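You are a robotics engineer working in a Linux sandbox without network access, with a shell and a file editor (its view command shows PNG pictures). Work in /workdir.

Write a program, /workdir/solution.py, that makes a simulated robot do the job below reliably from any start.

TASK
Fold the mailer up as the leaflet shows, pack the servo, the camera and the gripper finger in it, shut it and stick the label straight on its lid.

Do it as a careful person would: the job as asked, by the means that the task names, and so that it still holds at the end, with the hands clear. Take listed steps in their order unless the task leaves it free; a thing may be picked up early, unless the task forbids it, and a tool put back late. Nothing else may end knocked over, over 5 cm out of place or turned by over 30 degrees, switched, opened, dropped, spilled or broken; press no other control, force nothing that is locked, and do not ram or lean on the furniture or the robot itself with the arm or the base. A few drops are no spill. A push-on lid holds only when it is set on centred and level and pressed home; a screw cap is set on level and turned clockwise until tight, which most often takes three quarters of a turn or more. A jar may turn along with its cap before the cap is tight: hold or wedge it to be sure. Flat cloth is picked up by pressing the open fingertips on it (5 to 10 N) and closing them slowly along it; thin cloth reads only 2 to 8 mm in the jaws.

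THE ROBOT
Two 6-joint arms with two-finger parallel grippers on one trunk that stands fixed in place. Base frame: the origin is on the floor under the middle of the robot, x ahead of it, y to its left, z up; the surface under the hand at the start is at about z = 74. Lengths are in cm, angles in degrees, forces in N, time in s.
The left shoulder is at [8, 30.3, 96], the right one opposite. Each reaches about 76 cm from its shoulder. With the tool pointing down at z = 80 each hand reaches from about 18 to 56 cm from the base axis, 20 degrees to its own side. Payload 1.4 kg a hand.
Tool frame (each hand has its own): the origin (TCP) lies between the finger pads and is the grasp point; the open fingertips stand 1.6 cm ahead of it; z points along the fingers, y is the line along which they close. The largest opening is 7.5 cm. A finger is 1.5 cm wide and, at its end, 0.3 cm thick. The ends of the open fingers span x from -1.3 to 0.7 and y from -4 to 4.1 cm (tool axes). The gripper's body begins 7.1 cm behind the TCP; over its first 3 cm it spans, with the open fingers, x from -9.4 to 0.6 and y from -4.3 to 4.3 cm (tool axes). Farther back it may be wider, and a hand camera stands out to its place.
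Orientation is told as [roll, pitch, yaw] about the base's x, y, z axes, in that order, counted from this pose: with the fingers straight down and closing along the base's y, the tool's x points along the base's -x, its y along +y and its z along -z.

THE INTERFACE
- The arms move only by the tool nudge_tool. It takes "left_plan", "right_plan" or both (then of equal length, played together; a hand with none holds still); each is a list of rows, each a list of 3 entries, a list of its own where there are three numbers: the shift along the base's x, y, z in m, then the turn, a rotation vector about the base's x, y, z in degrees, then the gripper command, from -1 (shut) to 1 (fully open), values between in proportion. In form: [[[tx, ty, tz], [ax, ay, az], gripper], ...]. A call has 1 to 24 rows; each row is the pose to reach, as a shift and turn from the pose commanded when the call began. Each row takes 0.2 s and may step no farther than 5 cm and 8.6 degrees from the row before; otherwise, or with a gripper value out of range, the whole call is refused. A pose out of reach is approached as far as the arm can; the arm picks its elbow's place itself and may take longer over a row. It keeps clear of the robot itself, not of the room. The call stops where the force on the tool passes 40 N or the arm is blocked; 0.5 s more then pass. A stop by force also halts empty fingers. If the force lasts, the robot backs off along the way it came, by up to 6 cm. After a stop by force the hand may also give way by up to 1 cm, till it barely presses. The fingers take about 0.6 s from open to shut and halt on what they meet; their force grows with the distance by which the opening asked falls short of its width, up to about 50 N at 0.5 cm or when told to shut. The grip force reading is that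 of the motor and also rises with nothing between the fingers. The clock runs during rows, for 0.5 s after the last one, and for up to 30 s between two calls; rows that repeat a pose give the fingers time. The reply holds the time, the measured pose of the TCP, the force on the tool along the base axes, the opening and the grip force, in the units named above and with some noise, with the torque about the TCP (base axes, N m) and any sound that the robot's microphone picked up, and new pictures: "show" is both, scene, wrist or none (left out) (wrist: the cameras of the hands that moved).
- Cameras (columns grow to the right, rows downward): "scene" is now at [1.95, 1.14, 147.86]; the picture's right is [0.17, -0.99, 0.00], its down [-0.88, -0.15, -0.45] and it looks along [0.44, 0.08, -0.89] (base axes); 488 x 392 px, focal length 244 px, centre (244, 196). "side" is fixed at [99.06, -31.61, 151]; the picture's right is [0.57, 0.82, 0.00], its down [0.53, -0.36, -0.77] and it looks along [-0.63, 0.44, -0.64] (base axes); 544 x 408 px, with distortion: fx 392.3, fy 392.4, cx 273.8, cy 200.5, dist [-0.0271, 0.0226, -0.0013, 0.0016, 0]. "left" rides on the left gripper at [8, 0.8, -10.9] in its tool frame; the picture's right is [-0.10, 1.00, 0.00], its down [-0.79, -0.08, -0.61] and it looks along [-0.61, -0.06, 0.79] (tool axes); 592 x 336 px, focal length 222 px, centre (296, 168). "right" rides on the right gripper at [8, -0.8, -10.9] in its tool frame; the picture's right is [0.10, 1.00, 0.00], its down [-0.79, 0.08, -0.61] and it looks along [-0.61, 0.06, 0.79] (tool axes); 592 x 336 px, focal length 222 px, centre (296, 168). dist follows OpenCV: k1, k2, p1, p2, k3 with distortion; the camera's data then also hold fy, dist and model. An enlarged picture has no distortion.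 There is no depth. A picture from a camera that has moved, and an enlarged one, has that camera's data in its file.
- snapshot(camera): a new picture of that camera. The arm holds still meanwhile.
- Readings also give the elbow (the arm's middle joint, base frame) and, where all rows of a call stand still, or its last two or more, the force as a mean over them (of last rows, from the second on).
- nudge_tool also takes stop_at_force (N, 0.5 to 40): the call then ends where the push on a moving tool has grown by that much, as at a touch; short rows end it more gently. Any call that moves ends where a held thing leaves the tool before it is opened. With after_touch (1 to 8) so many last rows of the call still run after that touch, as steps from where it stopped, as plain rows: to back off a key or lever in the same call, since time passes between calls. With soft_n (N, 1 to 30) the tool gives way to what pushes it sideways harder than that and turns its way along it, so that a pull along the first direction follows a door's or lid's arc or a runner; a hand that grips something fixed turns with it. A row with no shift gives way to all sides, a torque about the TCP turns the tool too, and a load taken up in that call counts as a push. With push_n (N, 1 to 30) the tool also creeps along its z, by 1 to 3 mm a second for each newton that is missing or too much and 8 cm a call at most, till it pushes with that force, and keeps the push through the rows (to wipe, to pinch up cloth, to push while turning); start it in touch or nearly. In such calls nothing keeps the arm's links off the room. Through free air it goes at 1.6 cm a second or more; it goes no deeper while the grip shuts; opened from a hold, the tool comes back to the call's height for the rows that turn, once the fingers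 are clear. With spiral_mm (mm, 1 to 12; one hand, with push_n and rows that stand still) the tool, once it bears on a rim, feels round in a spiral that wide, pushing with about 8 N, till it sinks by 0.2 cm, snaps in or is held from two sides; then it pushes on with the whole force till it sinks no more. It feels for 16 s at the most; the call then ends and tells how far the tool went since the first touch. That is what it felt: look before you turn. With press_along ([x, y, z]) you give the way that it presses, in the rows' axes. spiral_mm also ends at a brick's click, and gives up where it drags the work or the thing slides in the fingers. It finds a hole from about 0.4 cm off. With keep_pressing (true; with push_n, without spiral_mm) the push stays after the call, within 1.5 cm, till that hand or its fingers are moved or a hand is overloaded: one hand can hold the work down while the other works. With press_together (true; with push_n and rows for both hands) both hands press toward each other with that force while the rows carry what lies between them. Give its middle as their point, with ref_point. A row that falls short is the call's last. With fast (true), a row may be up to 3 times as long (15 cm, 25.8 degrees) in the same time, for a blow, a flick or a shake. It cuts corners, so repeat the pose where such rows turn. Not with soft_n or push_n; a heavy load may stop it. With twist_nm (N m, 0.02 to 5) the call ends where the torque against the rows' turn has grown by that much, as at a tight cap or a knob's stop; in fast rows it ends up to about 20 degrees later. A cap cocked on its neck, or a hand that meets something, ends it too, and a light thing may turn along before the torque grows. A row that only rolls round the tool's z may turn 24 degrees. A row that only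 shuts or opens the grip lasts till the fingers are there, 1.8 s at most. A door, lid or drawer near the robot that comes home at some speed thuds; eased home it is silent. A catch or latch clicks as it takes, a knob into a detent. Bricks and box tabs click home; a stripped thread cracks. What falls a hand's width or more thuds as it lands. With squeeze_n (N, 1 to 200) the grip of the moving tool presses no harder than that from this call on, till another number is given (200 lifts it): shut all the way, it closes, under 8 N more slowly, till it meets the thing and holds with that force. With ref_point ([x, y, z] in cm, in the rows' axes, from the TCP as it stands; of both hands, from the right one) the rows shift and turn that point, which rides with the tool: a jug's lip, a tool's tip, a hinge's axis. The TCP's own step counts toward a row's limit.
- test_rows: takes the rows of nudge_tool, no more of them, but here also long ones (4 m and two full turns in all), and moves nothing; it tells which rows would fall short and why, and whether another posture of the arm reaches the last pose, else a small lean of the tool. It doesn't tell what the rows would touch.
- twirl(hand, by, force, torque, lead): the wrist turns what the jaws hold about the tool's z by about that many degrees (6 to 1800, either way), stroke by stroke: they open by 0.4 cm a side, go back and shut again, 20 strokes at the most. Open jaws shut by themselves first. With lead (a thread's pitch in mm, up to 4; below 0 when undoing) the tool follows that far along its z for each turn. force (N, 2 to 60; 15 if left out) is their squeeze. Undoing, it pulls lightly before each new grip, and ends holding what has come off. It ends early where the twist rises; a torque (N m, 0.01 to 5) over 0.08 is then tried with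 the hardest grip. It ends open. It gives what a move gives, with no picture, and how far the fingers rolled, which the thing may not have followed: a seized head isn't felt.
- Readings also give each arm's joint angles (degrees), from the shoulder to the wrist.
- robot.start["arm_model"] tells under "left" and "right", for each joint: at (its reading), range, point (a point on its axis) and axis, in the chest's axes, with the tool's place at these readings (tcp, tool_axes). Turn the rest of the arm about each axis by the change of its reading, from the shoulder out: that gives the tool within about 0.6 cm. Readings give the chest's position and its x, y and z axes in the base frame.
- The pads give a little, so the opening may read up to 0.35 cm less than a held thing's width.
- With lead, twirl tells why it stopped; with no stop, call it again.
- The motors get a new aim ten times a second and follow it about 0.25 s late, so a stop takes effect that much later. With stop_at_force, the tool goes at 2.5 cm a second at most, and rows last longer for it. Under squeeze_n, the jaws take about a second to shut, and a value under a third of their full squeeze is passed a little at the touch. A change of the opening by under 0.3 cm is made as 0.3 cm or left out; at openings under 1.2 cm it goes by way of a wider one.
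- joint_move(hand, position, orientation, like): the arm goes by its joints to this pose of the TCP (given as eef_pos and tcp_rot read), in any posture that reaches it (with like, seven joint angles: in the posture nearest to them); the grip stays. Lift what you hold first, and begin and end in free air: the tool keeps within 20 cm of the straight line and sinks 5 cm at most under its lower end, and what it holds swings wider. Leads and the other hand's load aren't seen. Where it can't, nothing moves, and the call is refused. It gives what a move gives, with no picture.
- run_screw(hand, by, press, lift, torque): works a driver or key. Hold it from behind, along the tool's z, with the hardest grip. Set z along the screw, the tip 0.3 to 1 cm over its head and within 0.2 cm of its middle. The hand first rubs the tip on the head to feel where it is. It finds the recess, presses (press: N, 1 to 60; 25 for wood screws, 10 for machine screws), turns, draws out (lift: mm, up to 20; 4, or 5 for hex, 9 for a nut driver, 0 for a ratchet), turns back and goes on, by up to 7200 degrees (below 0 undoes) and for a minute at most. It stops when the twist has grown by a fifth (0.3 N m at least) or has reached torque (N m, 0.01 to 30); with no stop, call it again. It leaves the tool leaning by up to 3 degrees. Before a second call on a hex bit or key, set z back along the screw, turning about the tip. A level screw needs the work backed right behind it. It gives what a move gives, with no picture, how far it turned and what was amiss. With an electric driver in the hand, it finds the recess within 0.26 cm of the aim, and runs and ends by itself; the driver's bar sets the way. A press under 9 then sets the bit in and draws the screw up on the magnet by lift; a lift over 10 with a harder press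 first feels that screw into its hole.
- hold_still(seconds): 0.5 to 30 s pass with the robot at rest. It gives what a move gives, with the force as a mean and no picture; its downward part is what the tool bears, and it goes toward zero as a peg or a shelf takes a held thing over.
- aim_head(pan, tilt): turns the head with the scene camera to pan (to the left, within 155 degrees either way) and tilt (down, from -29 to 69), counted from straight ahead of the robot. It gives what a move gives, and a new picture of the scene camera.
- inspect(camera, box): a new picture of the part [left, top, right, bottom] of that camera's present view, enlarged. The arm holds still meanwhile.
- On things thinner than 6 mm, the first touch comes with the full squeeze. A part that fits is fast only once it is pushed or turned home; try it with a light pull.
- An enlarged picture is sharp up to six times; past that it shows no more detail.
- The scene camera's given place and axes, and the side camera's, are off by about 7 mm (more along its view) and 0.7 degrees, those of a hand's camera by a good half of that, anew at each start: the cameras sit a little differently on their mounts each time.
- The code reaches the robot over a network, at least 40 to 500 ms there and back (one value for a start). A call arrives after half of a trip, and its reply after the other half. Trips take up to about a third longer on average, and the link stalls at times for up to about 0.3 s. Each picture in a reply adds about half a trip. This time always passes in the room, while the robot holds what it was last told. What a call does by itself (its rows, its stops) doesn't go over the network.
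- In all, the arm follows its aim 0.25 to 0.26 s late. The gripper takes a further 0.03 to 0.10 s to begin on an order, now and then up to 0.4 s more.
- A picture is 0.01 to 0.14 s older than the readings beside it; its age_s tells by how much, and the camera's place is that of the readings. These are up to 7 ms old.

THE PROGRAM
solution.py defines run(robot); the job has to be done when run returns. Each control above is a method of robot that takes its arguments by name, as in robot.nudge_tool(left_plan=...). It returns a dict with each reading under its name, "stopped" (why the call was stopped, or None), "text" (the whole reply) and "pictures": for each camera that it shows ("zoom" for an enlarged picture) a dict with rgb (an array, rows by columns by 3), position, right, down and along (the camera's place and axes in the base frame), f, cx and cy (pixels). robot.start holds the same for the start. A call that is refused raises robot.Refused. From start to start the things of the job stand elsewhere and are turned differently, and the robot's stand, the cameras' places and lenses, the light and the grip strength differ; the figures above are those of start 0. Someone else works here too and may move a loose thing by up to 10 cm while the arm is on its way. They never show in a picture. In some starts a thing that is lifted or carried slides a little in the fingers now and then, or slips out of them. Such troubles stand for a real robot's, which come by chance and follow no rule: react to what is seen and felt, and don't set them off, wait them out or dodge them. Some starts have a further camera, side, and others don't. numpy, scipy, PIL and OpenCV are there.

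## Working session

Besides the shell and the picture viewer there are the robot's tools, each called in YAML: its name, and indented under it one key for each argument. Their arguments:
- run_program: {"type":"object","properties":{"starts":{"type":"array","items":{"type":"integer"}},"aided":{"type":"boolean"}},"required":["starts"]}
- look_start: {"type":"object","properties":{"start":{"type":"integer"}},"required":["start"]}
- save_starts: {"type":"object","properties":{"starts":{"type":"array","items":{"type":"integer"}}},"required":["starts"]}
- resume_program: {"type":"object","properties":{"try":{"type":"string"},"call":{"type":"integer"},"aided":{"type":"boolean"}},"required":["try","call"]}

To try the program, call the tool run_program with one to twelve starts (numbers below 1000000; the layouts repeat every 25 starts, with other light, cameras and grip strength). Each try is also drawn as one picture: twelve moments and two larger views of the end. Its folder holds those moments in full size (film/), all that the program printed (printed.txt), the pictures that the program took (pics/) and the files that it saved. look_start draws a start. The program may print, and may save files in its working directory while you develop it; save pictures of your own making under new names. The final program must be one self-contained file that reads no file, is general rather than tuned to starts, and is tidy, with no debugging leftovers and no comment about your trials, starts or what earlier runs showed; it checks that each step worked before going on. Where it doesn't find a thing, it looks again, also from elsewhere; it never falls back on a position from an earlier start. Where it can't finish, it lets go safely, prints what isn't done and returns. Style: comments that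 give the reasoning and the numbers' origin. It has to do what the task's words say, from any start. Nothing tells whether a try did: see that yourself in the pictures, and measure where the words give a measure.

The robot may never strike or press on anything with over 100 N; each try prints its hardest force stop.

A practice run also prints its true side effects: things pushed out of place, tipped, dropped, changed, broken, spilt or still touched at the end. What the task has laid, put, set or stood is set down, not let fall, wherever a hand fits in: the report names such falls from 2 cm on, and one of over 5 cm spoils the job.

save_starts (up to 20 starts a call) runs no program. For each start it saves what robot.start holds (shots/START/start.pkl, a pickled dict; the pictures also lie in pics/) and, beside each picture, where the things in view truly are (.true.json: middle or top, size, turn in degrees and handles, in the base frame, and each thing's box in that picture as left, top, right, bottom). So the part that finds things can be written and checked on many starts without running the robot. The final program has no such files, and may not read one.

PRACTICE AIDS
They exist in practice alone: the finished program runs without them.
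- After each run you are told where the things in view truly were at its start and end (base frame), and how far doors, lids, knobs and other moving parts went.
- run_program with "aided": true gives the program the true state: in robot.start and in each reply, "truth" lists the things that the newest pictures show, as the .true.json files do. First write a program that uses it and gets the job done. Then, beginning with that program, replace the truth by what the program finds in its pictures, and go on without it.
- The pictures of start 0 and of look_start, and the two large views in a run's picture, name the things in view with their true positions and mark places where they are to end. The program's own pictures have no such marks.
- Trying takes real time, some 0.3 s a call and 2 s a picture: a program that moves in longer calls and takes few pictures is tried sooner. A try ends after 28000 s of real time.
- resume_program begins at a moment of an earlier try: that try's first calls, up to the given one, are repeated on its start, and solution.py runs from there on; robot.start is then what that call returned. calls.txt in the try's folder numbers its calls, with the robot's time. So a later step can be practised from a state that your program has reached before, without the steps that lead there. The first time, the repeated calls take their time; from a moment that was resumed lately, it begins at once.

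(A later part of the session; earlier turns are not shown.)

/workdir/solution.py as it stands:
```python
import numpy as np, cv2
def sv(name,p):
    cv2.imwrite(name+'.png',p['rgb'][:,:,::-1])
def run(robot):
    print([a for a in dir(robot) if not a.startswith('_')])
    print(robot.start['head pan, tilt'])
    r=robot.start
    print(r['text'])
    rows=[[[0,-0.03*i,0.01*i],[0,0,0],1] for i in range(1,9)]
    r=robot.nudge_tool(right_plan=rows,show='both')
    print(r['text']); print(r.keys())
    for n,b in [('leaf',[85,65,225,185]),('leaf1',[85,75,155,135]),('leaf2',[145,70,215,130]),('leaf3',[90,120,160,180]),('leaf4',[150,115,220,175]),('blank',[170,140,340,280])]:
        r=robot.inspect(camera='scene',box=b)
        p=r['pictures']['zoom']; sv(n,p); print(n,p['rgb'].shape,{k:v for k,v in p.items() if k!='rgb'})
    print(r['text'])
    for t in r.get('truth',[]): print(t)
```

```bash
cd /workdir; python3 - <<'E'
import pickle,numpy as np
for s in range(25):
    d=pickle.load(open(f'shots/{s}/start.pkl','rb'))
    P=d['pictures']
    print(s,d['head pan, tilt'],[(c,P[c]['rgb'].shape[:2],P[c]['f'],P[c].get('dist') is not None) for c in P], P['scene']['position'], P['side']['position'])
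E
python3 - <<'E'
import cv2,numpy as np
ims=[cv2.imread(f'/workdir/shots/{s}/pics/000_side.png') for s in (1,2,9,23)]
ims=[cv2.resize(i,(816,612),interpolation=cv2.INTER_CUBIC) for i in ims]
cv2.imwrite('/workdir/dev/t.png',np.vstack([np.hstack(ims[:2]),np.hstack(ims[2:])]))
E
```

```text
0 [9.9, 63.2] [('scene', (392, 488), 243.9, False), ('right', (336, 592), 222.2, False), ('left', (336, 592), 222.2, False), ('side', (408, 544), 392.3, True)] [  1.95   1.14 147.86] [ 99.06 -31.61 151.  ]
1 [3.0, 60.4] [('scene', (392, 488), 202.3, False), ('right', (336, 592), 222.2, False), ('left', (336, 592), 222.2, False), ('side', (408, 544), 416.9, True)] [  2.41   0.37 148.2 ] [107.06  15.51 161.94]
2 [2.0, 57.2] [('scene', (392, 488), 200.0, False), ('right', (336, 592), 222.2, False), ('left', (336, 592), 222.2, False), ('side', (408, 544), 371.3, True)] [  2.82   0.26 148.61] [ 96.71  41.52 168.47]
3 [2.2, 60.7] [('scene', (392, 488), 206.8, False), ('right', (336, 592), 222.2, False), ('left', (336, 592), 222.2, False), ('side', (408, 544), 440.8, True)] [  2.38   0.27 148.17] [ 92.64 -53.62 144.59]
4 [-3.2, 60.3] [('scene', (392, 488), 236.6, False), ('right', (336, 592), 222.2, False), ('left', (336, 592), 222.2, False), ('side', (408, 544), 373.0, True)] [  2.42  -0.4  148.22] [116.07  -9.79 140.68]
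5 [3.4, 61.3] [('scene', (392, 488), 251.0, False), ('right', (336, 592), 222.2, False), ('left', (336, 592), 222.2, False), ('side', (408, 544), 321.5, True)] [  2.29   0.41 148.09] [ 84.47  50.57 173.86]
6 [-11.8, 62.6] [('scene', (392, 488), 187.0, False), ('right', (336, 592), 222.2, False), ('left', (336, 592), 222.2, False), ('side', (408, 544), 532.9, True)] [  2.    -1.38 147.94] [150.8  -29.57 160.41]
7 [-6.5, 68.8] [('scene', (392, 488), 185.0, False), ('right', (336, 592), 222.2, False), ('left', (336, 592), 222.2, False), ('side', (408, 544), 472.9, True)] [  1.25  -0.67 147.26] [  9.   -75.05 144.48]
8 [-2.5, 62.0] [('scene', (392, 488), 184.0, False), ('right', (336, 592), 222.2, False), ('left', (336, 592), 222.2, False), ('side', (408, 544), 440.6, True)] [  2.44  -0.31 147.56] [ 87.9  -34.49 164.91]
9 [-1.9, 64.7] [('scene', (392, 488), 209.0, False), ('right', (336, 592), 222.2, False), ('left', (336, 592), 222.2, False), ('side', (408, 544), 428.7, True)] [  1.85  -0.21 147.69] [111.11  21.01 157.38]
10 [9.9, 60.3] [('scene', (392, 488), 214.4, False), ('right', (336, 592), 222.2, False), ('left', (336, 592), 222.2, False), ('side', (408, 544), 406.6, True)] [  2.33   1.21 148.22] [114.25  29.81 147.73]
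11 [-18.3, 66.7] [('scene', (392, 488), 243.4, False), ('right', (336, 592), 222.2, False), ('left', (336, 592), 222.2, False), ('side', (408, 544), 383.9, True)] [  1.26  -1.94 147.48] [ 86.74  16.47 171.47]
12 [-1.1, 60.9] [('scene', (392, 488), 244.3, False), ('right', (336, 592), 222.2, False), ('left', (336, 592), 222.2, False), ('side', (408, 544), 446.8, True)] [ 2.3600e+00 -1.3000e-01  1.4814e+02] [ 91.76 -61.79 146.19]
13 [-5.4, 64.5] [('scene', (392, 488), 219.5, False), ('right', (336, 592), 222.2, False), ('left', (336, 592), 222.2, False), ('side', (408, 544), 432.6, True)] [  1.84  -0.61 147.71] [101.53  30.67 157.03]
14 [5.5, 61.7] [('scene', (392, 488), 251.2, False), ('right', (336, 592), 222.2, False), ('left', (336, 592), 222.2, False), ('side', (408, 544), 362.6, True)] [  2.23   0.65 148.05] [120.41   0.63 148.06]
15 [-1.8, 61.3] [('scene', (392, 488), 226.1, False), ('right', (336, 592), 222.2, False), ('left', (336, 592), 222.2, False), ('side', (408, 544), 401.8, True)] [  2.31  -0.21 148.1 ] [ 96.26  16.44 165.79]
16 [1.6, 59.3] [('scene', (392, 488), 242.1, False), ('right', (336, 592), 222.2, False), ('left', (336, 592), 222.2, False), ('side', (408, 544), 537.7, True)] [  2.56   0.2  148.33] [154.34   3.42 172.4 ]
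17 [-8.6, 61.8] [('scene', (392, 488), 245.8, False), ('right', (336, 592), 222.2, False), ('left', (336, 592), 222.2, False), ('side', (408, 544), 371.2, True)] [  2.16  -1.02 148.02] [114.55   0.73 147.32]
18 [-5.8, 60.8] [('scene', (392, 488), 192.2, False), ('right', (336, 592), 222.2, False), ('left', (336, 592), 222.2, False), ('side', (408, 544), 384.5, True)] [  2.33  -0.7  148.15] [ 94.95 -43.57 165.38]
19 [-8.4, 54.9] [('scene', (392, 488), 210.3, False), ('right', (336, 592), 222.2, False), ('left', (336, 592), 222.2, False), ('side', (408, 544), 537.7, True)] [  3.01  -1.12 148.91] [126.32  -2.2  190.96]
20 [2.1, 61.4] [('scene', (392, 488), 208.3, False), ('right', (336, 592), 222.2, False), ('left', (336, 592), 222.2, False), ('side', (408, 544), 537.7, True)] [  2.29   0.26 148.08] [108.74 -89.86 158.31]
21 [-10.9, 59.3] [('scene', (392, 488), 239.1, False), ('right', (336, 592), 222.2, False), ('left', (336, 592), 222.2, False), ('side', (408, 544), 388.1, True)] [  2.43  -1.35 148.33] [ 83.35 -56.64 165.22]
22 [8.6, 63.7] [('scene', (392, 488), 209.6, False), ('right', (336, 592), 222.2, False), ('left', (336, 592), 222.2, False), ('side', (408, 544), 413.9, True)] [  1.92   0.98 147.8 ] [111.03  47.72 152.5 ]
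23 [8.1, 53.4] [('scene', (392, 488), 218.0, False), ('right', (336, 592), 222.2, False), ('left', (336, 592), 222.2, False), ('side', (408, 544), 446.6, True)] [  3.19   1.11 149.11] [ 89.08 -50.28 141.76]
24 [-5.2, 68.8] [('scene', (392, 488), 182.0, False), ('right', (336, 592), 222.2, False), ('left', (336, 592), 222.2, False), ('side', (408, 544), 501.5, True)] [  1.26  -0.54 147.26] [  2.89 -62.19 147.29]
```

View /workdir/dev/t.png

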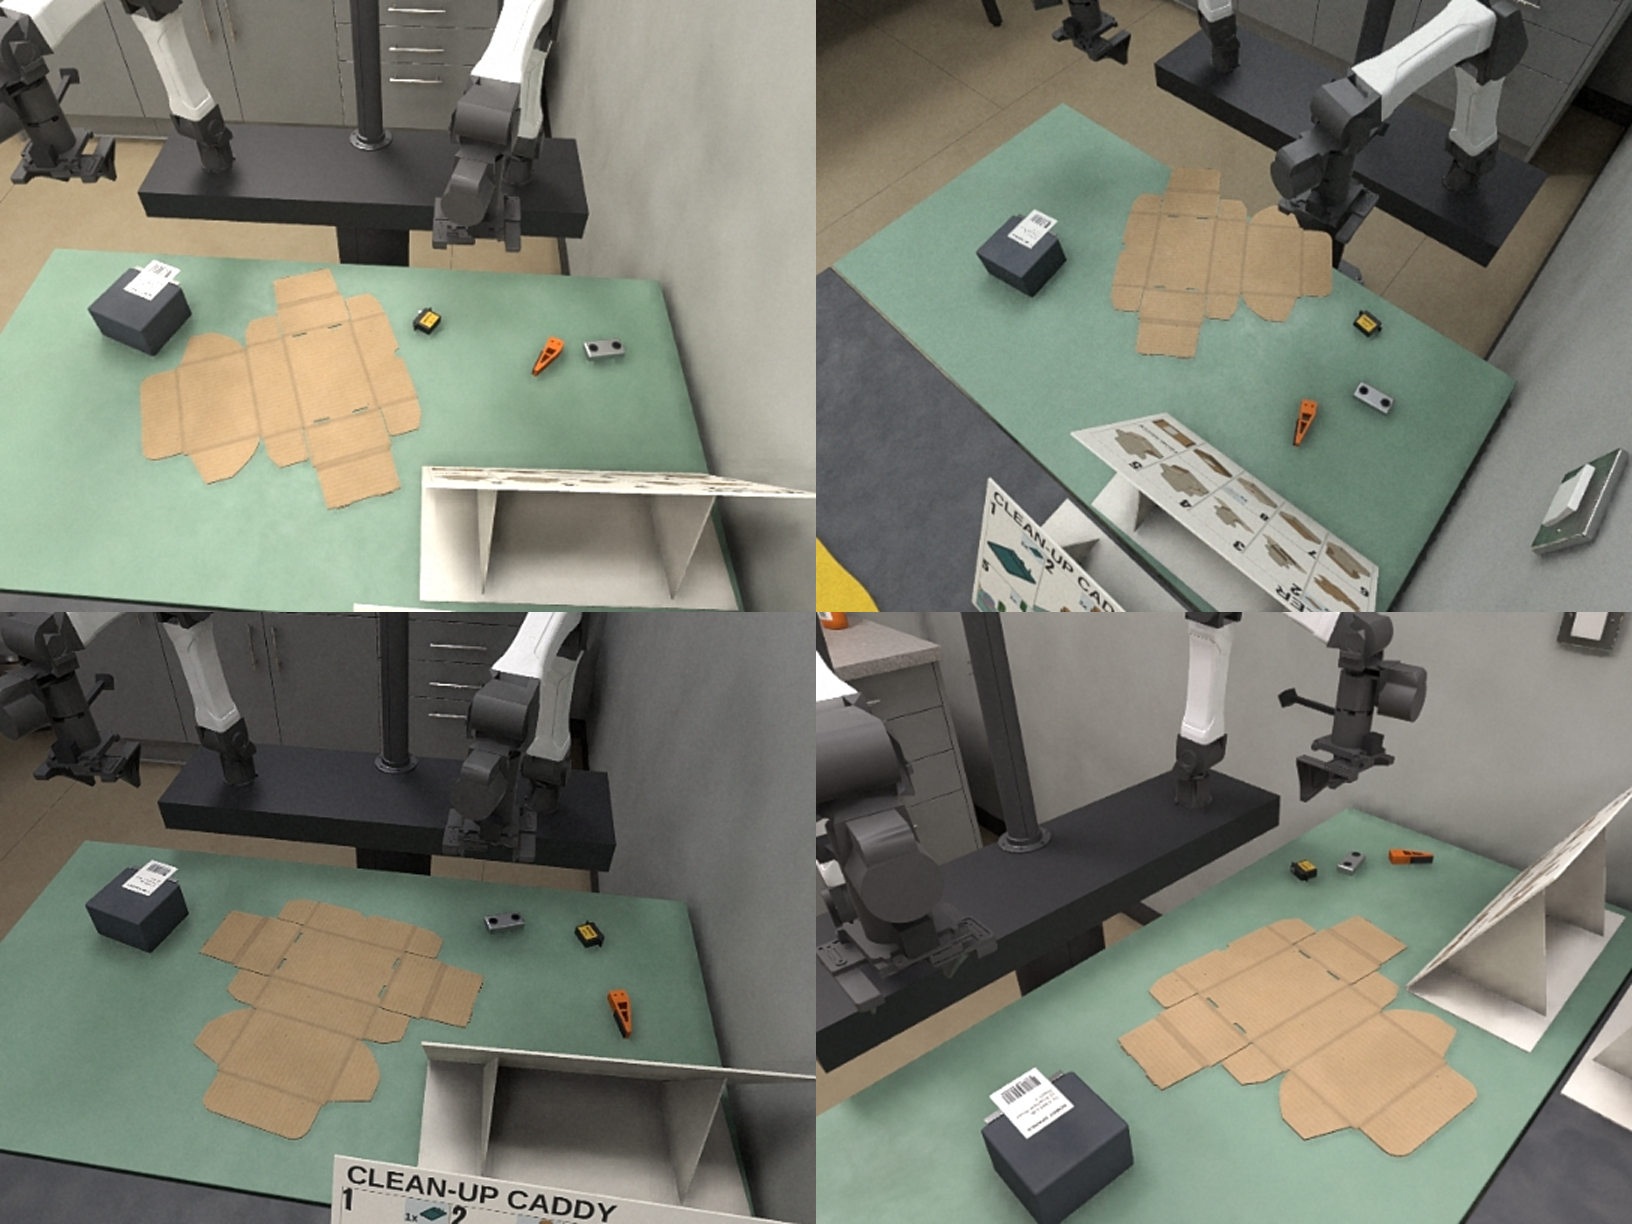

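```bash
mkdir -p /workdir/dev && cd /workdir/dev && cat > base.py <<'E'
import numpy as np
import cv2
from scipy.spatial.transform import Rotation
from scipy.optimize import least_squares

HANDS = ('left', 'right')
DOWN = np.diag([-1.0, 1.0, -1.0])


def vec(*a):
    return np.array(a, float)


def unit(v):
    v = np.asarray(v, float)
    return v / np.linalg.norm(v)


def turn(axis, degrees):
    return cv2.Rodrigues(unit(axis) * np.radians(degrees))[0]


def rotvec(R):
    return np.degrees(Rotation.from_matrix(R).as_rotvec())


def from_rotvec(v):
    return cv2.Rodrigues(np.radians(np.asarray(v, float)))[0]


def from_rpy(rpy):
    return Rotation.from_euler('xyz', rpy, degrees=True).as_matrix() @ DOWN


def to_rpy(R):
    return Rotation.from_matrix(R @ DOWN).as_euler('xyz', degrees=True)


def pose(p, R=np.eye(3)):
    T = np.eye(4)
    T[:3, :3], T[:3, 3] = R, p
    return T


def inv(T):
    return pose(-T[:3, :3].T @ T[:3, 3], T[:3, :3].T)


def apply(T, p):
    return np.asarray(p, float) @ T[:3, :3].T + T[:3, 3]


def between(A, B, s):
    return pose(A[:3, 3] + s * (B[:3, 3] - A[:3, 3]),
                from_rotvec(s * rotvec(B[:3, :3] @ A[:3, :3].T)) @ A[:3, :3])


class Chain:
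    """The six turning joints of one arm, from robot.start['arm_model']."""

    def __init__(self, model, chest):
        use = [0, 1, 3, 4, 5, 6]
        self.at = np.array(model['at'])[use]
        self.range = np.array(model['range'])[use]
        self.point = np.array(model['point'])[use] + chest
        self.axis = np.array([unit(model['axis'][i]) for i in use])
        u, _, vt = np.linalg.svd(np.array(model['tool_axes']).T)
        self.tool = pose(np.array(model['tcp']) + chest, u @ vt)

    def forward(self, q):
        T = np.eye(4)
        points, axes = np.empty((6, 3)), np.empty((6, 3))
        for i in range(6):
            points[i], axes[i] = apply(T, self.point[i]), T[:3, :3] @ self.axis[i]
            R = cv2.Rodrigues(self.axis[i] * np.radians(q[i] - self.at[i]))[0]
            T = T @ pose(self.point[i] - R @ self.point[i], R)
        return T @ self.tool, points, axes

    def solve(self, T, q, rounds=40):
        q = np.array(q, float)
        for _ in range(rounds):
            now, points, axes = self.forward(q)
            e = np.r_[T[:3, 3] - now[:3, 3], 15 * cv2.Rodrigues(T[:3, :3] @ now[:3, :3].T)[0].ravel()]
            if np.linalg.norm(e) < 0.005:
                break
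            J = np.c_[np.cross(axes, now[:3, 3] - points), 15 * axes].T
            step = np.degrees(np.linalg.solve(J.T @ J + 0.5 * np.eye(6), J.T @ e))
            q = np.clip(q + step * min(1, 25 / np.abs(step).max()), *self.range.T)
        return q, np.linalg.norm(e)
E
cat > bot0.py <<'E'
import json,pickle
LOG=[]
def sv(name,p):
    cv2.imwrite(name+'.png',p['rgb'][:,:,::-1])
class Bot:
    def __init__(s,robot):
        s.robot=robot; s.r=robot.start
        s.cmd={h:s.read(h) for h in HANDS}
        s.grip={h:float(np.clip(s.r[h+'_finger_gap']/3.75-1,-1,1)) for h in HANDS}
        for h in HANDS:
            if s.r[h+'_finger_gap']<0.8: s.grip[h]=-1.
        s.n=0
    def read(s,h): return pose(s.r[h+'_eef_pos'],from_rpy(s.r[h+'_tcp_rot']))
    def q(s,h): return np.array(s.r[h+'_joint angles'])[[0,1,3,4,5,6]]
    def call(s,name,**k):
        r=getattr(s.robot,name)(**k); s.n+=1
        if 'left_eef_pos' in r: s.r=r
        extra=[l for l in r['text'].split('\n') if not l.startswith(('t:','left_','right_','chest','head','left joints allow','right joints allow','truth')) and 'times; it has' not in l and 'Enlarged' not in l]
        if extra: print('   #',s.n,extra)
        return r
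    def go(s,left=None,right=None,step=3.,ang=7.,hold=0,**k):
        paths={h:p for h,p in (('left',left),('right',right)) if p is not None}
        for h,p in paths.items():
            if not isinstance(p,list): p=[p]
            paths[h]=[w if isinstance(w,tuple) else (w,None) for w in p]
        n=max(len(p) for p in paths.values())
        rows={h:[] for h in paths}; last={h:s.cmd[h] for h in paths}; g=dict(s.grip)
        for i in range(n):
            tgt={h:p[min(i,len(p)-1)] for h,p in paths.items()}
            tgt={h:(last[h] if T is None else T,gg) for h,(T,gg) in tgt.items()}
            m=1
            for h,(T,gg) in tgt.items():
                m=max(m,int(np.ceil(np.linalg.norm(T[:3,3]-last[h][:3,3])/step)),int(np.ceil(np.linalg.norm(rotvec(T[:3,:3]@last[h][:3,:3].T))/ang)))
            for h,(T,gg) in tgt.items():
                if gg is not None: g[h]=gg
                rows[h]+=[(between(last[h],T,(j+1)/m),g[h]) for j in range(m)]
                last[h]=T
        for h in rows: rows[h]+=[rows[h][-1]]*hold
        N=len(next(iter(rows.values())))
        for a in range(0,N,24):
            plans={h+'_plan':[[((T[:3,3]-s.cmd[h][:3,3])/100).tolist(),rotvec(T[:3,:3]@s.cmd[h][:3,:3].T).tolist(),float(gg)] for T,gg in rows[h][a:a+24]] for h in rows}
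            r=s.call('nudge_tool',**plans,**k)
            for h in rows: s.cmd[h],s.grip[h]=rows[h][a:a+24][-1]
            if r['stopped'] or 'out of reach' in r['text']:
                print('   stopped',r['stopped'])
                for h in rows: s.cmd[h]=s.read(h)
                return r
        return r
    def show(s,tag,hands=HANDS):
        for h in hands:
            T=s.read(h); C=s.cmd[h]
            print(s.n,tag,h[0],'t',s.r['t'],'p',T[:3,3].round(2),'err',(T[:3,3]-C[:3,3]).round(2),rotvec(T[:3,:3]@C[:3,:3].T).round(1),'F',s.r[h+'_ft_force'],'gap',s.r[h+'_finger_gap'],'q',s.q(h))
    def zoom(s,cam,p,size,name=None):
        P=s.cams[cam]
        d=np.array(p)-P['position']; z=d@P['along']
        u=P['cx']+P['f']*(d@P['right'])/z; v=P['cy']+P['f']*(d@P['down'])/z; w=size/2*P['f']/z
        H,W=P['rgb'].shape[:2]; hh=w*H/W
        u=np.clip(u,w,W-w); v=np.clip(v,hh,H-hh)
        r=s.call('inspect',camera=cam,box=[int(u-w),int(v-hh),int(u+w),int(v+hh)])
        if name: sv(name,r['pictures']['zoom'])
        s.truth={t['name']:t for t in r.get('truth',[])}
        return r['pictures']['zoom']
E
cat > e1.py <<'E'
def run(robot):
    b=Bot(robot); b.cams=dict(robot.start['pictures'])
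    np.set_printoptions(suppress=True,linewidth=200)
    out=[]
    def hp(p,rpy): return pose(p,from_rpy(rpy))
    # gripper views
    b.go(left=hp([25,42,96],[0,0,0]))
    def tool(z,x):
        z=unit(z); x=unit(np.array(x)-z*(np.array(x)@z)); return np.c_[x,np.cross(z,x),z]
    for i,(z,x,g) in enumerate([([.3,1,-.2],[-.6,0,.8],1),([.3,1,-.2],[-.6,0,.8],-1),([.3,1,0.],[-.8,.2,-.6],-1)]):
        b.call('joint_move',hand='right',position=[36,3,100],orientation=to_rpy(tool(z,x)).tolist()); b.cmd['right']=pose([36,3,100],tool(z,x))
        b.go(right=(None,g),hold=4); b.show('view',['right'])
        p=b.zoom('scene',apply(b.read('right'),[0,0,-8]),34,f'grip{i}')
        out.append(('grip',p,b.read('right'),b.r['right_finger_gap']))
        p=b.zoom('scene',apply(b.read('right'),[0,0,-3]),14,f'gripz{i}')
        out.append(('grip',p,b.read('right'),b.r['right_finger_gap']))
        p=b.zoom('side',apply(b.read('right'),[0,0,-6]),30,f'grips{i}')
        out.append(('grip',p,b.read('right'),b.r['right_finger_gap']))
    b.call('joint_move',hand='right',position=[30,-35,96],orientation=[0,0,0]); b.cmd['right']=hp([30,-35,96],[0,0,0])
    b.go(right=(None,1),hold=3)
    m=np.array([41.5,-2.2,74.3])
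    for k,(dx,dy,sz) in enumerate([(9,-1,62),(-3,13,28),(-7,-13,28),(18,8,28),(15,-14,28)]):
        out.append(('blank',b.zoom('scene',m+[dx,dy,0],sz,f'blank{k}'),None,None))
    for h,sg in (('right',-1),('left',1)):
        for p,rpy in [([41,-2,92],[0,0,0]),([41,-2,84],[0,0,0]),([41,-2,84],[0,0,-60*sg]),([41,-2,84],[0,0,-120*sg]),([41,-2,84],[0,0,45*sg]),([32,-2,82],[0,-30,0]),([32,-2,82],[0,-55,0]),([41,8*sg,84],[-35*sg,0,0]),([41,8*sg,82],[0,-40,-90*sg]),([41,-8*sg,84],[0,30,-90*sg]),([52,-2,84],[0,0,0]),([52,-2,84],[0,25,0]),([30,-2,84],[0,0,0]),([41,-2,84],[0,0,0])]:
            r=b.go({'left':hp(p,rpy)}.get(h),{'right':hp(p,rpy)}.get(h),hold=2); b.show('cal',[h])
            r=b.call('snapshot',camera=h)
            out.append((h,r['pictures'][h],b.read(h),b.q(h)))
        b.go({'left':hp([30,35,96],[0,0,0])}.get(h),{'right':hp([30,-35,96],[0,0,0])}.get(h))
    pickle.dump((out,robot.start),open('data.pkl','wb'))
E
cat base.py bot0.py e1.py > ../solution.py
```

```text
(no output)
```

run_program:
  starts: [9]
  aided: true

```text
start 9: the program crashed; ended at 2 s after 2 calls; force stops 0; side effects: none; picture: runs/004_start9/film.png
truly, at the start (base frame, cm): mailer middle [41.5, -2.2, 74.1], turned -100.0 degrees; servo middle [28.5, 40.4, 74.9], turned 28.0 degrees; mailer inside top [41.9, -2.3, 74.3], turned -100.0 degrees; camera middle [27.8, 25.1, 74.9], turned 112.0 degrees; gripper finger middle [45.3, 44.8, 74.9], turned 16.0 degrees; label middle [33.0, -38.2, 81.5], turned -105.0 degrees; mailer left front ear middle [34.4, 11.6, 74.1], turned to -0.0 degrees (shut 90.0, open 0.0); label feeder middle [37.1, -39.3, 77.7], turned -105.0 degrees; mailer left inner wall middle [45.2, 18.1, 74.1], turned to 0.0 degrees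 (shut 90.0, open 0.0); mailer left wall top middle [44.5, 14.5, 74.1], turned to 0.0 degrees (shut 90.0, open 0.0); mailer left outer wall middle [43.9, 10.8, 74.1], turned to 0.0 degrees (shut 90.0, open 0.0); mailer front wall middle [32.1, -0.5, 74.1], turned to 0.0 degrees (shut 90.0, open 0.0); mailer left back ear middle [53.0, 8.2, 74.1], turned to 0.0 degrees (shut 90.0, open 0.0); mailer right inner wall middle [37.8, -22.5, 74.1], turned to 0.0 degrees (shut 90.0, open 0.0); mailer right wall top middle [38.5, -18.9, 74.1], turned to 0.0 degrees (shut 90.0, open 0.0); mailer back wall middle [50.9, -3.9, 74.1], turned to -0.0 degrees (shut 90.0, open 0.0)
truly, at the end (base frame, cm): mailer middle [41.5, -2.2, 74.1], turned -100.0 degrees; servo middle [28.5, 40.4, 74.9], turned 28.0 degrees; mailer inside top [41.9, -2.3, 74.3], turned -100.0 degrees; camera middle [27.8, 25.1, 74.9], turned 112.0 degrees; gripper finger middle [45.3, 44.8, 74.9], turned 16.0 degrees; label middle [33.0, -38.2, 81.5], turned -105.0 degrees; label feeder middle [37.1, -39.3, 77.7], turned -105.0 degrees; mailer right inner wall middle [37.8, -22.5, 74.1], turned to 0.0 degrees (shut 90.0, open 0.0); mailer right wall top middle [38.5, -18.9, 74.1], turned to 0.0 degrees (shut 90.0, open 0.0); mailer right outer wall middle [39.1, -15.2, 74.1], turned to 0.0 degrees (shut 90.0, open 0.0); mailer right front ear middle [30.0, -12.6, 74.1], turned to -0.0 degrees (shut 90.0, open 0.0); mailer left inner wall middle [45.2, 18.1, 74.1], turned to 0.0 degrees (shut 90.0, open 0.0); mailer left front ear middle [34.4, 11.6, 74.1], turned to -0.0 degrees (shut 90.0, open 0.0); mailer left wall top middle [44.5, 14.5, 74.1], turned to 0.0 degrees (shut 90.0, open 0.0); mailer right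 back ear middle [48.6, -15.9, 74.1], turned to 0.0 degrees (shut 90.0, open 0.0); mailer left outer wall middle [43.9, 10.8, 74.1], turned to 0.0 degrees (shut 90.0, open 0.0)
truly, parts that move: mailer left front ear turns from 90 (shut) to 0 (open) degrees: -0 at the start, -0 to -0 on the way, -0 at the end; mailer left inner wall turns from 90 (shut) to 0 (open) degrees: 0 at the start, 0 to 0 on the way, 0 at the end; mailer left wall top turns from 90 (shut) to 0 (open) degrees: 0 at the start, 0 to 0 on the way, 0 at the end; mailer left outer wall turns from 90 (shut) to 0 (open) degrees: 0 at the start, 0 to 0 on the way, 0 at the end; mailer front wall turns from 90 (shut) to 0 (open) degrees: 0 at the start, 0 to 0 on the way, 0 at the end; mailer left back ear turns from 90 (shut) to 0 (open) degrees: 0 at the start, 0 to 0 on the way, 0 at the end; mailer right inner wall turns from 90 (shut) to 0 (open) degrees: 0 at the start, 0 to 0 on the way, 0 at the end; mailer right wall top turns from 90 (shut) to 0 (open) degrees: 0 at the start, 0 to 0 on the way, 0 at the end
Traceback (most recent call last):
  File "solution.py", line 162, in run
    b.call('joint_move',hand='right',position=[36,3,100],orientation=to_rpy(tool(z,x)).tolist()); b.cmd['right']=pose([36,3,100],tool(z,x))
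    ~~~~~~^^^^^^^^^^^^^^^^^^^^^^^^^^^^^^^^^^^^^^^^^^^^^^^^^^^^^^^^^^^^^^^^^^^^^^^^^^^^^^^^^^^^^^
  File "solution.py", line 105, in call
    r=getattr(s.robot,name)(**k); s.n+=1
Refused: it found no way there; nothing moved
```

```bash
cd /workdir/dev && cat > kin.py <<'E'
from base import *
import pickle
np.set_printoptions(suppress=True,linewidth=200,precision=2)
d=pickle.load(open('/workdir/shots/9/start.pkl','rb'))
CH={h:Chain(d['arm_model'][h],np.array(d['chest position'])) for h in HANDS}
Q0=[0,20,85,70,90,0]
def tool(z,x):
    z=unit(z); x=unit(np.array(x)-z*(np.array(x)@z)); return np.c_[x,np.cross(z,x),z]
def hp(p,rpy): return pose(p,from_rpy(rpy))
E
python3 - <<'E'
from kin import *
for h in HANDS:
    T,p,a=CH[h].forward([0,0,90,90,90,0]); print(T);print(p);print(a)
for s in (0,3,15):
    e=pickle.load(open(f'/workdir/shots/{s}/start.pkl','rb'))
    for h in HANDS:
        T=CH[h].forward(np.array(e[h+'_joint angles'])[[0,1,3,4,5,6]])[0]; print(T[:3,3]-e[h+'_eef_pos'],to_rpy(T[:3,:3])-e[h+'_tcp_rot'])
for z,x in [([.3,1,-.2],[-.6,0,.8]),([.3,1,0.],[-.8,.2,-.6]),([.3,1,0.],[0.6,-.2,-.8]),([.3,1,0.],[0.8,-.2,.6])]:
    print(CH['right'].solve(pose([36,3,100],tool(z,x)),Q0))
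for h,sg in (('right',-1),):
        q=Q0
        for p,rpy in [([41,-2,92],[0,0,0]),([41,-2,84],[0,0,0]),([41,-2,84],[0,0,-60*sg]),([41,-2,84],[0,0,-120*sg]),([41,-2,84],[0,0,45*sg]),([32,-2,82],[0,-30,0]),([32,-2,82],[0,-55,0]),([41,8*sg,84],[-35*sg,0,0]),([41,8*sg,82],[0,-40,-90*sg]),([41,-8*sg,84],[0,30,-90*sg]),([52,-2,84],[0,0,0]),([52,-2,84],[0,25,0]),([30,-2,84],[0,0,0]),([41,-2,84],[0,0,0])]:
            q,e=CH[h].solve(hp(p,rpy),q); print(p,rpy,q,round(e,2))
E
```

```text
[[ -1.     0.    -0.    28.12]
 [  0.     1.     0.    29.99]
 [  0.     0.    -1.   104.37]
 [  0.     0.     0.     1.  ]]
[[  6.02  29.99  91.91]
 [  8.02  29.99  96.  ]
 [  8.02  29.99 122.4 ]
 [ 32.52  29.99 128.4 ]
 [ 36.46  29.99 121.01]
 [ 32.53  29.99 117.47]]
[[ 0.  0. -1.]
 [-0.  1.  0.]
 [-0.  1.  0.]
 [-0.  1.  0.]
 [ 1.  0. -0.]
 [ 0. -0.  1.]]
[[ -1.    -0.    -0.    28.11]
 [ -0.     1.     0.   -30.01]
 [  0.     0.    -1.   104.37]
 [  0.     0.     0.     1.  ]]
[[  6.02 -30.01  91.91]
 [  8.02 -30.    96.  ]
 [  8.02 -30.   122.4 ]
 [ 32.52 -30.01 128.4 ]
 [ 36.47 -30.01 121.  ]
 [ 32.52 -30.   117.47]]
[[ 0.  0.  1.]
 [-0.  1.  0.]
 [-0.  1.  0.]
 [-0.  1. -0.]
 [-1. -0.  0.]
 [-0.  0. -1.]]
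[ 0.03  0.02 -0.01] [-0.01  0.05 -0.  ]
[ 0.03 -0.01 -0.02] [-0.05 -0.01  0.  ]
[-0.   -0.01 -0.01] [-0.03 -0.   -0.  ]
[0.01 0.   0.01] [-0.1   0.05  0.11]
[-0.02  0.03  0.  ] [ 0.07 -0.04 -0.  ]
[0.02 0.02 0.01] [0.01 0.03 0.01]
(array([ 29.83,  16.05, 139.68, -50.91,  47.49, 118.  ]), np.float64(3.9615491531828946))
(array([ 29.3 ,  14.78, 137.61, -62.39,  46.01,  53.94]), np.float64(1.8887862524941874e-05))
(array([ 38.34,   5.64, 146.37, -62.01,  55.05, -38.31]), np.float64(1.1239434401557301e-05))
(array([ 28.51,  62.21, 143.4 , -88.  ,  22.89, 118.  ]), np.float64(33.71031307506748))
[41, -2, 92] [0, 0, 0] [35.42 54.77 38.03 87.19 90.   35.42] 0.0
[41, -2, 84] [0, 0, 0] [35.42 53.97 57.77 68.25 90.   35.42] 0.0
[41, -2, 84] [0, 0, 60] [ 40.56  55.94  54.1   69.96  90.   -19.44] 0.0
[41, -2, 84] [0, 0, 120] [ 44.15  46.67  71.05  62.27  90.   -75.84] 0.0
[41, -2, 84] [0, 0, -45] [33.16 46.24 71.82 61.94 90.01 78.16] 0.0
[32, -2, 82] [0, -30, 0] [ 52.51  23.07 116.34  21.22 113.38  48.47] 0.0
[32, -2, 82] [0, -55, 0] [ 62.01  20.92 132.98  -7.74 136.33  47.18] 0.0
[41, -8, 84] [35, 0, 0] [17.57 36.67 96.31 35.08 56.86 21.14] 0.0
[41, -8, 82] [0, -40, 90] [ 22.78  29.36 109.23  23.41  53.66 -61.26] 0.0
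[41, 8, 84] [0, 30, 90] [ 55.31  74.59  27.    78.13 107.09 -33.04] 7.9
[52, -2, 84] [0, 0, 0] [29.04 70.92 27.   76.43 89.97 29.27] 3.37
[52, -2, 84] [0, 25, 0] [25.99 73.89 27.   77.4  78.95 25.54] 8.24
[30, -2, 84] [0, 0, 0] [44.61 33.79 93.11 53.09 90.01 44.62] 0.0
[41, -2, 84] [0, 0, 0] [35.42 53.95 57.8  68.23 90.   35.42] 0.0
```

```bash
cd /workdir/dev && python3 - <<'E'
s=open('e1.py').read()
s=s.replace("[([.3,1,-.2],[-.6,0,.8],1),([.3,1,-.2],[-.6,0,.8],-1),([.3,1,0.],[-.8,.2,-.6],-1)]","[([.3,1,0.],[-.8,.2,-.6],-1),([.3,1,0.],[-.8,.2,-.6],1),([.3,1,0.],[.6,-.2,-.8],1),([.3,1,0.],[.6,-.2,-.8],-1)]")
s=s.replace("([41,-8*sg,84],[0,30,-90*sg]),([52,-2,84],[0,0,0]),([52,-2,84],[0,25,0]),","([34,6*sg,84],[0,20,0]),([50,-2,84],[0,-25,-60*sg]),([44,8*sg,80],[0,0,0]),")
open('e1.py','w').write(s)
E
cat base.py bot0.py e1.py > ../solution.py
```

```text
(no output)
```

run_program:
  starts: [9]
  aided: true

```text
start 9: the program ran to its end; ended at 122 s after 88 calls; force stops 0; side effects: none; picture: runs/005_start9/film.png
truly, at the start (base frame, cm): mailer middle [41.5, -2.2, 74.1], turned -100.0 degrees; servo middle [28.5, 40.4, 74.9], turned 28.0 degrees; mailer inside top [41.9, -2.3, 74.3], turned -100.0 degrees; camera middle [27.8, 25.1, 74.9], turned 112.0 degrees; gripper finger middle [45.3, 44.8, 74.9], turned 16.0 degrees; label middle [33.0, -38.2, 81.5], turned -105.0 degrees; mailer left front ear middle [34.4, 11.6, 74.1], turned to -0.0 degrees (shut 90.0, open 0.0); label feeder middle [37.1, -39.3, 77.7], turned -105.0 degrees; mailer left inner wall middle [45.2, 18.1, 74.1], turned to 0.0 degrees (shut 90.0, open 0.0); mailer left wall top middle [44.5, 14.5, 74.1], turned to 0.0 degrees (shut 90.0, open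 0.0); mailer left outer wall middle [43.9, 10.8, 74.1], turned to 0.0 degrees (shut 90.0, open 0.0); mailer front wall middle [32.1, -0.5, 74.1], turned to 0.0 degrees (shut 90.0, open 0.0); mailer left back ear middle [53.0, 8.2, 74.1], turned to 0.0 degrees (shut 90.0, open 0.0); mailer right inner wall middle [37.8, -22.5, 74.1], turned to 0.0 degrees (shut 90.0, open 0.0); mailer right wall top middle [38.5, -18.9, 74.1], turned to 0.0 degrees (shut 90.0, open 0.0); mailer back wall middle [50.9, -3.9, 74.1], turned to -0.0 degrees (shut 90.0, open 0.0)
truly, at the end (base frame, cm): mailer middle [41.5, -2.2, 74.1], turned -100.0 degrees; servo middle [28.5, 40.4, 74.9], turned 28.0 degrees; mailer inside top [41.9, -2.3, 74.3], turned -100.0 degrees; camera middle [27.8, 25.1, 74.9], turned 112.0 degrees; gripper finger middle [45.3, 44.8, 74.9], turned 16.0 degrees; label middle [33.0, -38.2, 81.5], turned -105.0 degrees; label feeder middle [37.1, -39.3, 77.7], turned -105.0 degrees; mailer right inner wall middle [37.8, -22.5, 74.1], turned to 0.0 degrees (shut 90.0, open 0.0); mailer right wall top middle [38.5, -18.9, 74.1], turned to 0.0 degrees (shut 90.0, open 0.0); mailer right outer wall middle [39.1, -15.2, 74.1], turned to 0.0 degrees (shut 90.0, open 0.0); mailer right front ear middle [30.0, -12.6, 74.1], turned to -0.0 degrees (shut 90.0, open 0.0); mailer left inner wall middle [45.2, 18.1, 74.1], turned to 0.0 degrees (shut 90.0, open 0.0); mailer left front ear middle [34.4, 11.6, 74.1], turned to -0.0 degrees (shut 90.0, open 0.0); mailer left wall top middle [44.5, 14.5, 74.1], turned to 0.0 degrees (shut 90.0, open 0.0); mailer right back ear middle [48.6, -15.9, 74.1], turned to 0.0 degrees (shut 90.0, open 0.0); mailer left outer wall middle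 [43.9, 10.8, 74.1], turned to 0.0 degrees (shut 90.0, open 0.0)
truly, parts that move: mailer left front ear turns from 90 (shut) to 0 (open) degrees: -0 at the start, -0 to -0 on the way, -0 at the end; mailer left inner wall turns from 90 (shut) to 0 (open) degrees: 0 at the start, 0 to 0 on the way, 0 at the end; mailer left wall top turns from 90 (shut) to 0 (open) degrees: 0 at the start, 0 to 0 on the way, 0 at the end; mailer left outer wall turns from 90 (shut) to 0 (open) degrees: 0 at the start, 0 to 0 on the way, 0 at the end; mailer front wall turns from 90 (shut) to 0 (open) degrees: 0 at the start, 0 to 0 on the way, 0 at the end; mailer left back ear turns from 90 (shut) to 0 (open) degrees: 0 at the start, 0 to 0 on the way, 0 at the end; mailer right inner wall turns from 90 (shut) to 0 (open) degrees: 0 at the start, 0 to 0 on the way, 0 at the end; mailer right wall top turns from 90 (shut) to 0 (open) degrees: 0 at the start, 0 to 0 on the way, 0 at the end
: row 16 (row 16: joint 4 at its end (1 is at the shoulder); short by 2.5 cm and 0.0 degrees)']
   stopped None
59 cal l t 76.2 p [40.09  0.35 92.78] err [0. 0. 0.] [0. 0. 0.] F [-0.4, 1.7, -0.5] gap 7.5 q [37.4 55.2 35.4 88.6 89.4 37.3]
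   # 60 ['taken']
61 cal l t 78.3 p [41.12 -1.9  84.  ] err [0.12 0.1  0.  ] [ 0.2 -0.4  0.3] F [0.1, 0.3, 0.4] gap 7.5 q [39.  62.8 41.  76.1 90.4 39.3]
   # 62 ['taken']
63 cal l t 81.4 p [41.14 -1.87 83.09] err [ 0.14  0.13 -0.91] [ 0.8 -0.5  1. ] F [1.4, -1.2, 0.2] gap 7.5 q [ 43.9  68.3  32.4  79.4  90.9 -15.2]
   # 64 ['taken']
65 cal l t 84.6 p [41.05 -1.75 82.92] err [ 0.05  0.25 -1.08] [ 0.5 -0.5  0.7] F [1.7, -1.7, 0.2] gap 7.5 q [ 47.5  54.9  58.6  66.5  90.8 -71.8]
   # 66 ['taken']
68 cal l t 91.4 p [40.75 -2.02 82.81] err [-0.25 -0.02 -1.19] [ 1.4  1.3 -0.6] F [1.9, -1.7, -0.3] gap 7.5 q [37.4 55.1 58.4 68.4 90.3 81.9]
   # 69 ['taken']
70 cal l t 94.3 p [32.08 -2.19 81.01] err [ 0.08 -0.19 -0.99] [1.  0.8 1. ] F [1.4, -1.8, -0.4] gap 7.5 q [ 56.2  31.9 104.6  27.5 114.8  53.4]
   # 71 ['taken']
   # 72 ["left hand out of reach, approached as far as the arm can: row 2 (row 2: the arm would meet the robot's body; short by 0.1 cm and 4.0 degrees)"]
   stopped None
72 cal l t 95.6 p [32.03 -2.07 81.  ] err [0. 0. 0.] [0. 0. 0.] F [1.0, -2.1, -0.4] gap 7.5 q [ 59.2  29.5 111.4  18.5 122.4  53.4]
   # 73 ['taken']
74 cal l t 98.5 p [41.11  8.17 84.55] err [0.11 0.17 0.55] [-0.1 -1.   1. ] F [-1.4, -0.7, 0.6] gap 7.5 q [17.3 35.1 97.6 34.  57.2 22. ]
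   # 75 ['taken']
76 cal l t 102.5 p [41.08  8.29 82.  ] err [0.08 0.29 0.  ] [-0.2  1.1  0.7] F [1.9, -0.6, 0.3] gap 7.5 q [ 22.1  29.8 108.4  24.6  53.  -61. ]
   # 77 ['taken']
78 cal l t 106.8 p [33.94  6.1  84.67] err [-0.06  0.1   0.67] [-0.4 -1.4  0. ] F [-1.9, 1.0, -0.4] gap 7.5 q [32.4 49.6 70.2 75.9 79.9 31. ]
   # 79 ['taken']
80 cal l t 110.3 p [49.91 -2.13 84.97] err [-0.09 -0.13  0.97] [-0.8 -0.5  0.4] F [-0.2, 1.3, 0.4] gap 7.5 q [ 34.7  53.9  56.5  45.9  79.4 -22.6]
   # 81 ['taken']
82 cal l t 113.7 p [44.01  7.83 80.49] err [ 0.01 -0.17  0.49] [-0.5 -0.8 -0.2] F [0.5, -1.1, -0.7] gap 7.5 q [27.6 53.7 66.3 59.  89.9 27.4]
   # 83 ['taken']
84 cal l t 116.2 p [29.89 -1.95 84.08] err [-0.11  0.05  0.08] [-0.3 -0.1  0.1] F [0.6, -2.1, 0.3] gap 7.5 q [48.5 39.3 83.8 56.6 89.9 48.5]
   # 85 ['taken']
86 cal l t 118.3 p [40.7  -2.06 84.85] err [-0.3  -0.06  0.85] [-0.7 -0.8  0.5] F [-2.4, 2.0, 0.5] gap 7.5 q [39.3 59.9 44.5 74.5 90.  39.8]
   # 87 ['taken']
```

```bash
cd /workdir; cat $(ls -d runs/* | tail -1)/printed.txt | cut -c1-260
```

```text
3 view r t 6.0 p [ 36.13   2.98 100.35] err [ 0.13 -0.02  0.35] [ 0.3 -0.6 -0.2] F [0.0, -0.8, 0.9] gap 0.0 q [ 29.2  14.6 137.4 -62.7  46.2  54. ]
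8 view r t 9.8 p [ 36.08   2.95 100.26] err [ 0.08 -0.05  0.26] [ 0.2 -0.2 -0. ] F [0.4, -0.1, 0.6] gap 7.5 q [ 29.1  14.6 137.4 -62.4  45.9  54.1]
13 view r t 13.7 p [36.18  3.03 99.75] err [ 0.18  0.03 -0.25] [-0.1  0.4  0.2] F [1.5, -0.4, 0.0] gap 7.5 q [ 38.    6.4 146.  -62.3  54.5 -38.1]
18 view r t 17.7 p [36.12  3.   99.81] err [ 0.12  0.   -0.19] [-0.2  0.3  0.3] F [0.7, -0.1, -1.2] gap 0.0 q [ 38.    6.1 146.  -61.8  54.5 -38.3]
29 cal r t 26.8 p [40.83 -2.01 92.31] err [-0.17 -0.01  0.31] [ 1.  -0.2  0. ] F [-2.3, -2.6, -1.1] gap 7.5 q [35.3 52.9 40.6 85.7 89.3 35.3]
   # 30 ['taken']
31 cal r t 28.8 p [40.91 -1.9  84.13] err [-0.09  0.1   0.13] [ 0.7  0.1 -0.1] F [1.6, 0.8, 0.4] gap 7.5 q [35.3 53.5 58.4 67.8 89.4 35.5]
   # 32 ['taken']
33 cal r t 31.9 p [40.98 -2.03 83.83] err [-0.02 -0.03 -0.17] [-0.2  0.2 -0.4] F [2.2, 1.2, 0.7] gap 7.5 q [ 40.4  56.4  53.8  70.2  90.  -19.2]
   # 34 ['taken']
35 cal r t 35.0 p [41.09 -2.22 83.49] err [ 0.09 -0.22 -0.51] [-0.5  0.6 -0.8] F [1.4, 0.9, 0.1] gap 7.5 q [ 43.8  47.8  70.3  62.7  89.9 -75.5]
   # 36 ['taken']
38 cal r t 41.8 p [40.84 -2.   83.4 ] err [-0.16  0.   -0.6 ] [-0.4  0.7  0.4] F [1.2, 0.8, 0.5] gap 7.5 q [33.2 47.3 71.5 62.1 89.9 77.9]
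   # 39 ['taken']
40 cal r t 44.8 p [31.84 -1.92 81.64] err [-0.16  0.08 -0.36] [-0.3  0.7 -0.2] F [0.9, 1.5, -0.7] gap 7.5 q [ 52.6  24.  115.7  21.8 113.2  48.9]
   # 41 ['taken']
   # 42 ["right hand out of reach, approached as far as the arm can: row 2 (row 2: the arm would meet the robot's body; short by 0.0 cm and 5.0 degrees)"]
   stopped None
42 cal r t 46.1 p [31.93 -2.09 81.63] err [0. 0. 0.] [0. 0. 0.] F [0.9, 0.9, -0.4] gap 7.5 q [ 55.   22.  121.   14.6 119.1  49.1]
   # 43 ['taken']
44 cal r t 49.0 p [40.83 -7.89 84.61] err [-0.17  0.11  0.61] [ 0.2 -1.3 -1. ] F [-1.0, 0.2, 0.6] gap 7.5 q [17.8 34.4 98.6 33.1 57.3 22.5]
   # 45 ['taken']
46 cal r t 53.0 p [40.94 -8.12 82.01] err [-0.06 -0.12  0.01] [ 0.3  1.3 -0.5] F [1.8, 0.9, 0.6] gap 7.5 q [ 22.3  29.8 108.6  24.5  52.9 -60.9]
   # 47 ['taken']
48 cal r t 57.3 p [34.15 -6.06 84.53] err [ 0.15 -0.06  0.53] [ 0.7 -1.6 -0. ] F [-1.5, -1.8, -0.2] gap 7.5 q [32.3 49.9 69.8 75.7 79.8 30.8]
   # 49 ['taken']
50 cal r t 60.8 p [49.95 -2.   83.61] err [-0.05  0.   -0.39] [ 0.1  0.6 -0.3] F [-0.6, 0.4, -0.8] gap 7.5 q [ 30.8  49.9  66.8  41.5  77.9 -26.5]
   # 51 ['taken']
52 cal r t 64.1 p [44.17 -7.54 80.93] err [0.17 0.46 0.93] [ 1.1 -1.7  0.5] F [-1.7, 0.0, 0.9] gap 7.5 q [27.8 52.9 66.7 58.5 89.8 27.3]
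   # 53 ['taken']
54 cal r t 66.7 p [30.14 -1.96 83.97] err [ 0.14  0.04 -0.03] [ 0.4 -0.1  0.2] F [0.7, 0.2, 0.4] gap 7.5 q [44.4 33.8 93.2 52.7 89.8 44.3]
   # 55 ['taken']
56 cal r t 68.8 p [41.04 -1.72 84.7 ] err [0.04 0.28 0.7 ] [ 1.1 -1.4 -0.1] F [-2.1, -1.7, -1.1] gap 7.5 q [35.6 52.  59.6 66.7 89.9 35.7]
   # 57 ['taken']
   # 59 ['left hand out of reach, approached as far as the arm can: row 16 (row 16: joint 4 at its end (1 is at the shoulder); short by 2.5 cm and 0.0 degrees)']
   stopped None
59 cal l t 76.2 p [40.09  0.35 92.78] err [0. 0. 0.] [0. 0. 0.] F [-0.4, 1.7, -0.5] gap 7.5 q [37.4 55.2 35.4 88.6 89.4 37.3]
   # 60 ['taken']
61 cal l t 78.3 p [41.12 -1.9  84.  ] err [0.12 0.1  0.  ] [ 0.2 -0.4  0.3] F [0.1, 0.3, 0.4] gap 7.5 q [39.  62.8 41.  76.1 90.4 39.3]
   # 62 ['taken']
63 cal l t 81.4 p [41.14 -1.87 83.09] err [ 0.14  0.13 -0.91] [ 0.8 -0.5  1. ] F [1.4, -1.2, 0.2] gap 7.5 q [ 43.9  68.3  32.4  79.4  90.9 -15.2]
   # 64 ['taken']
65 cal l t 84.6 p [41.05 -1.75 82.92] err [ 0.05  0.25 -1.08] [ 0.5 -0.5  0.7] F [1.7, -1.7, 0.2] gap 7.5 q [ 47.5  54.9  58.6  66.5  90.8 -71.8]
   # 66 ['taken']
68 cal l t 91.4 p [40.75 -2.02 82.81] err [-0.25 -0.02 -1.19] [ 1.4  1.3 -0.6] F [1.9, -1.7, -0.3] gap 7.5 q [37.4 55.1 58.4 68.4 90.3 81.9]
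   # 69 ['taken']
70 cal l t 94.3 p [32.08 -2.19 81.01] err [ 0.08 -0.19 -0.99] [1.  0.8 1. ] F [1.4, -1.8, -0.4] gap 7.5 q [ 56.2  31.9 104.6  27.5 114.8  53.4]
   # 71 ['taken']
   # 72 ["left hand out of reach, approached as far as the arm can: row 2 (row 2: the arm would meet the robot's body; short by 0.1 cm and 4.0 degrees)"]
   stopped None
72 cal l t 95.6 p [32.03 -2.07 81.  ] err [0. 0. 0.] [0. 0. 0.] F [1.0, -2.1, -0.4] gap 7.5 q [ 59.2  29.5 111.4  18.5 122.4  53.4]
   # 73 ['taken']
74 cal l t 98.5 p [41.11  8.17 84.55] err [0.11 0.17 0.55] [-0.1 -1.   1. ] F [-1.4, -0.7, 0.6] gap 7.5 q [17.3 35.1 97.6 34.  57.2 22. ]
   # 75 ['taken']
76 cal l t 102.5 p [41.08  8.29 82.  ] err [0.08 0.29 0.  ] [-0.2  1.1  0.7] F [1.9, -0.6, 0.3] gap 7.5 q [ 22.1  29.8 108.4  24.6  53.  -61. ]
   # 77 ['taken']
78 cal l t 106.8 p [33.94  6.1  84.67] err [-0.06  0.1   0.67] [-0.4 -1.4  0. ] F [-1.9, 1.0, -0.4] gap 7.5 q [32.4 49.6 70.2 75.9 79.9 31. ]
   # 79 ['taken']
80 cal l t 110.3 p [49.91 -2.13 84.97] err [-0.09 -0.13  0.97] [-0.8 -0.5  0.4] F [-0.2, 1.3, 0.4] gap 7.5 q [ 34.7  53.9  56.5  45.9  79.4 -22.6]
   # 81 ['taken']
82 cal l t 113.7 p [44.01  7.83 80.49] err [ 0.01 -0.17  0.49] [-0.5 -0.8 -0.2] F [0.5, -1.1, -0.7] gap 7.5 q [27.6 53.7 66.3 59.  89.9 27.4]
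   # 83 ['taken']
84 cal l t 116.2 p [29.89 -1.95 84.08] err [-0.11  0.05  0.08] [-0.3 -0.1  0.1] F [0.6, -2.1, 0.3] gap 7.5 q [48.5 39.3 83.8 56.6 89.9 48.5]
   # 85 ['taken']
86 cal l t 118.3 p [40.7  -2.06 84.85] err [-0.3  -0.06  0.85] [-0.7 -0.8  0.5] F [-2.4, 2.0, 0.5] gap 7.5 q [39.3 59.9 44.5 74.5 90.  39.8]
   # 87 ['taken']
```

```bash
cd /workdir/dev && cat > vis.py <<'E'
from base import *
def cam_T(P): return pose(P['position'],np.c_[P['right'],P['down'],P['along']])
def proj(P,X,T=None):
    T=cam_T(P) if T is None else T
    c=(np.asarray(X,float)-T[:3,3])@T[:3,:3]
    return c[...,:2]/c[...,2:]*P['f']+[P['cx'],P['cy']]
def sheet(ims,cols,name,scale=1.,labels=None):
    ims=[cv2.imread(i) if isinstance(i,str) else i for i in ims]
    h,w=ims[0].shape[:2]; h=int(h*scale); w=int(w*scale)
    ims=[cv2.resize(i,(w,h),interpolation=cv2.INTER_AREA if scale<1 else cv2.INTER_CUBIC) for i in ims]
    for k,i in enumerate(ims): cv2.putText(i,str(labels[k] if labels else k),(4,16),0,0.5,(0,255,255),1)
    while len(ims)%cols: ims.append(np.zeros_like(ims[0]))
    cv2.imwrite(name,np.vstack([np.hstack(ims[r:r+cols]) for r in range(0,len(ims),cols)]))
E
python3 - <<'E'
from vis import *
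r='/workdir/runs/005_start9/'
ims=[cv2.imread(r+f'{n}{i}.png') for n in ('grip','gripz','grips') for i in range(4)]
ims=[(255*(i/255.)**0.6).astype(np.uint8) for i in ims]
sheet(ims,4,'t.png')
E
```

```text
(no output)
```

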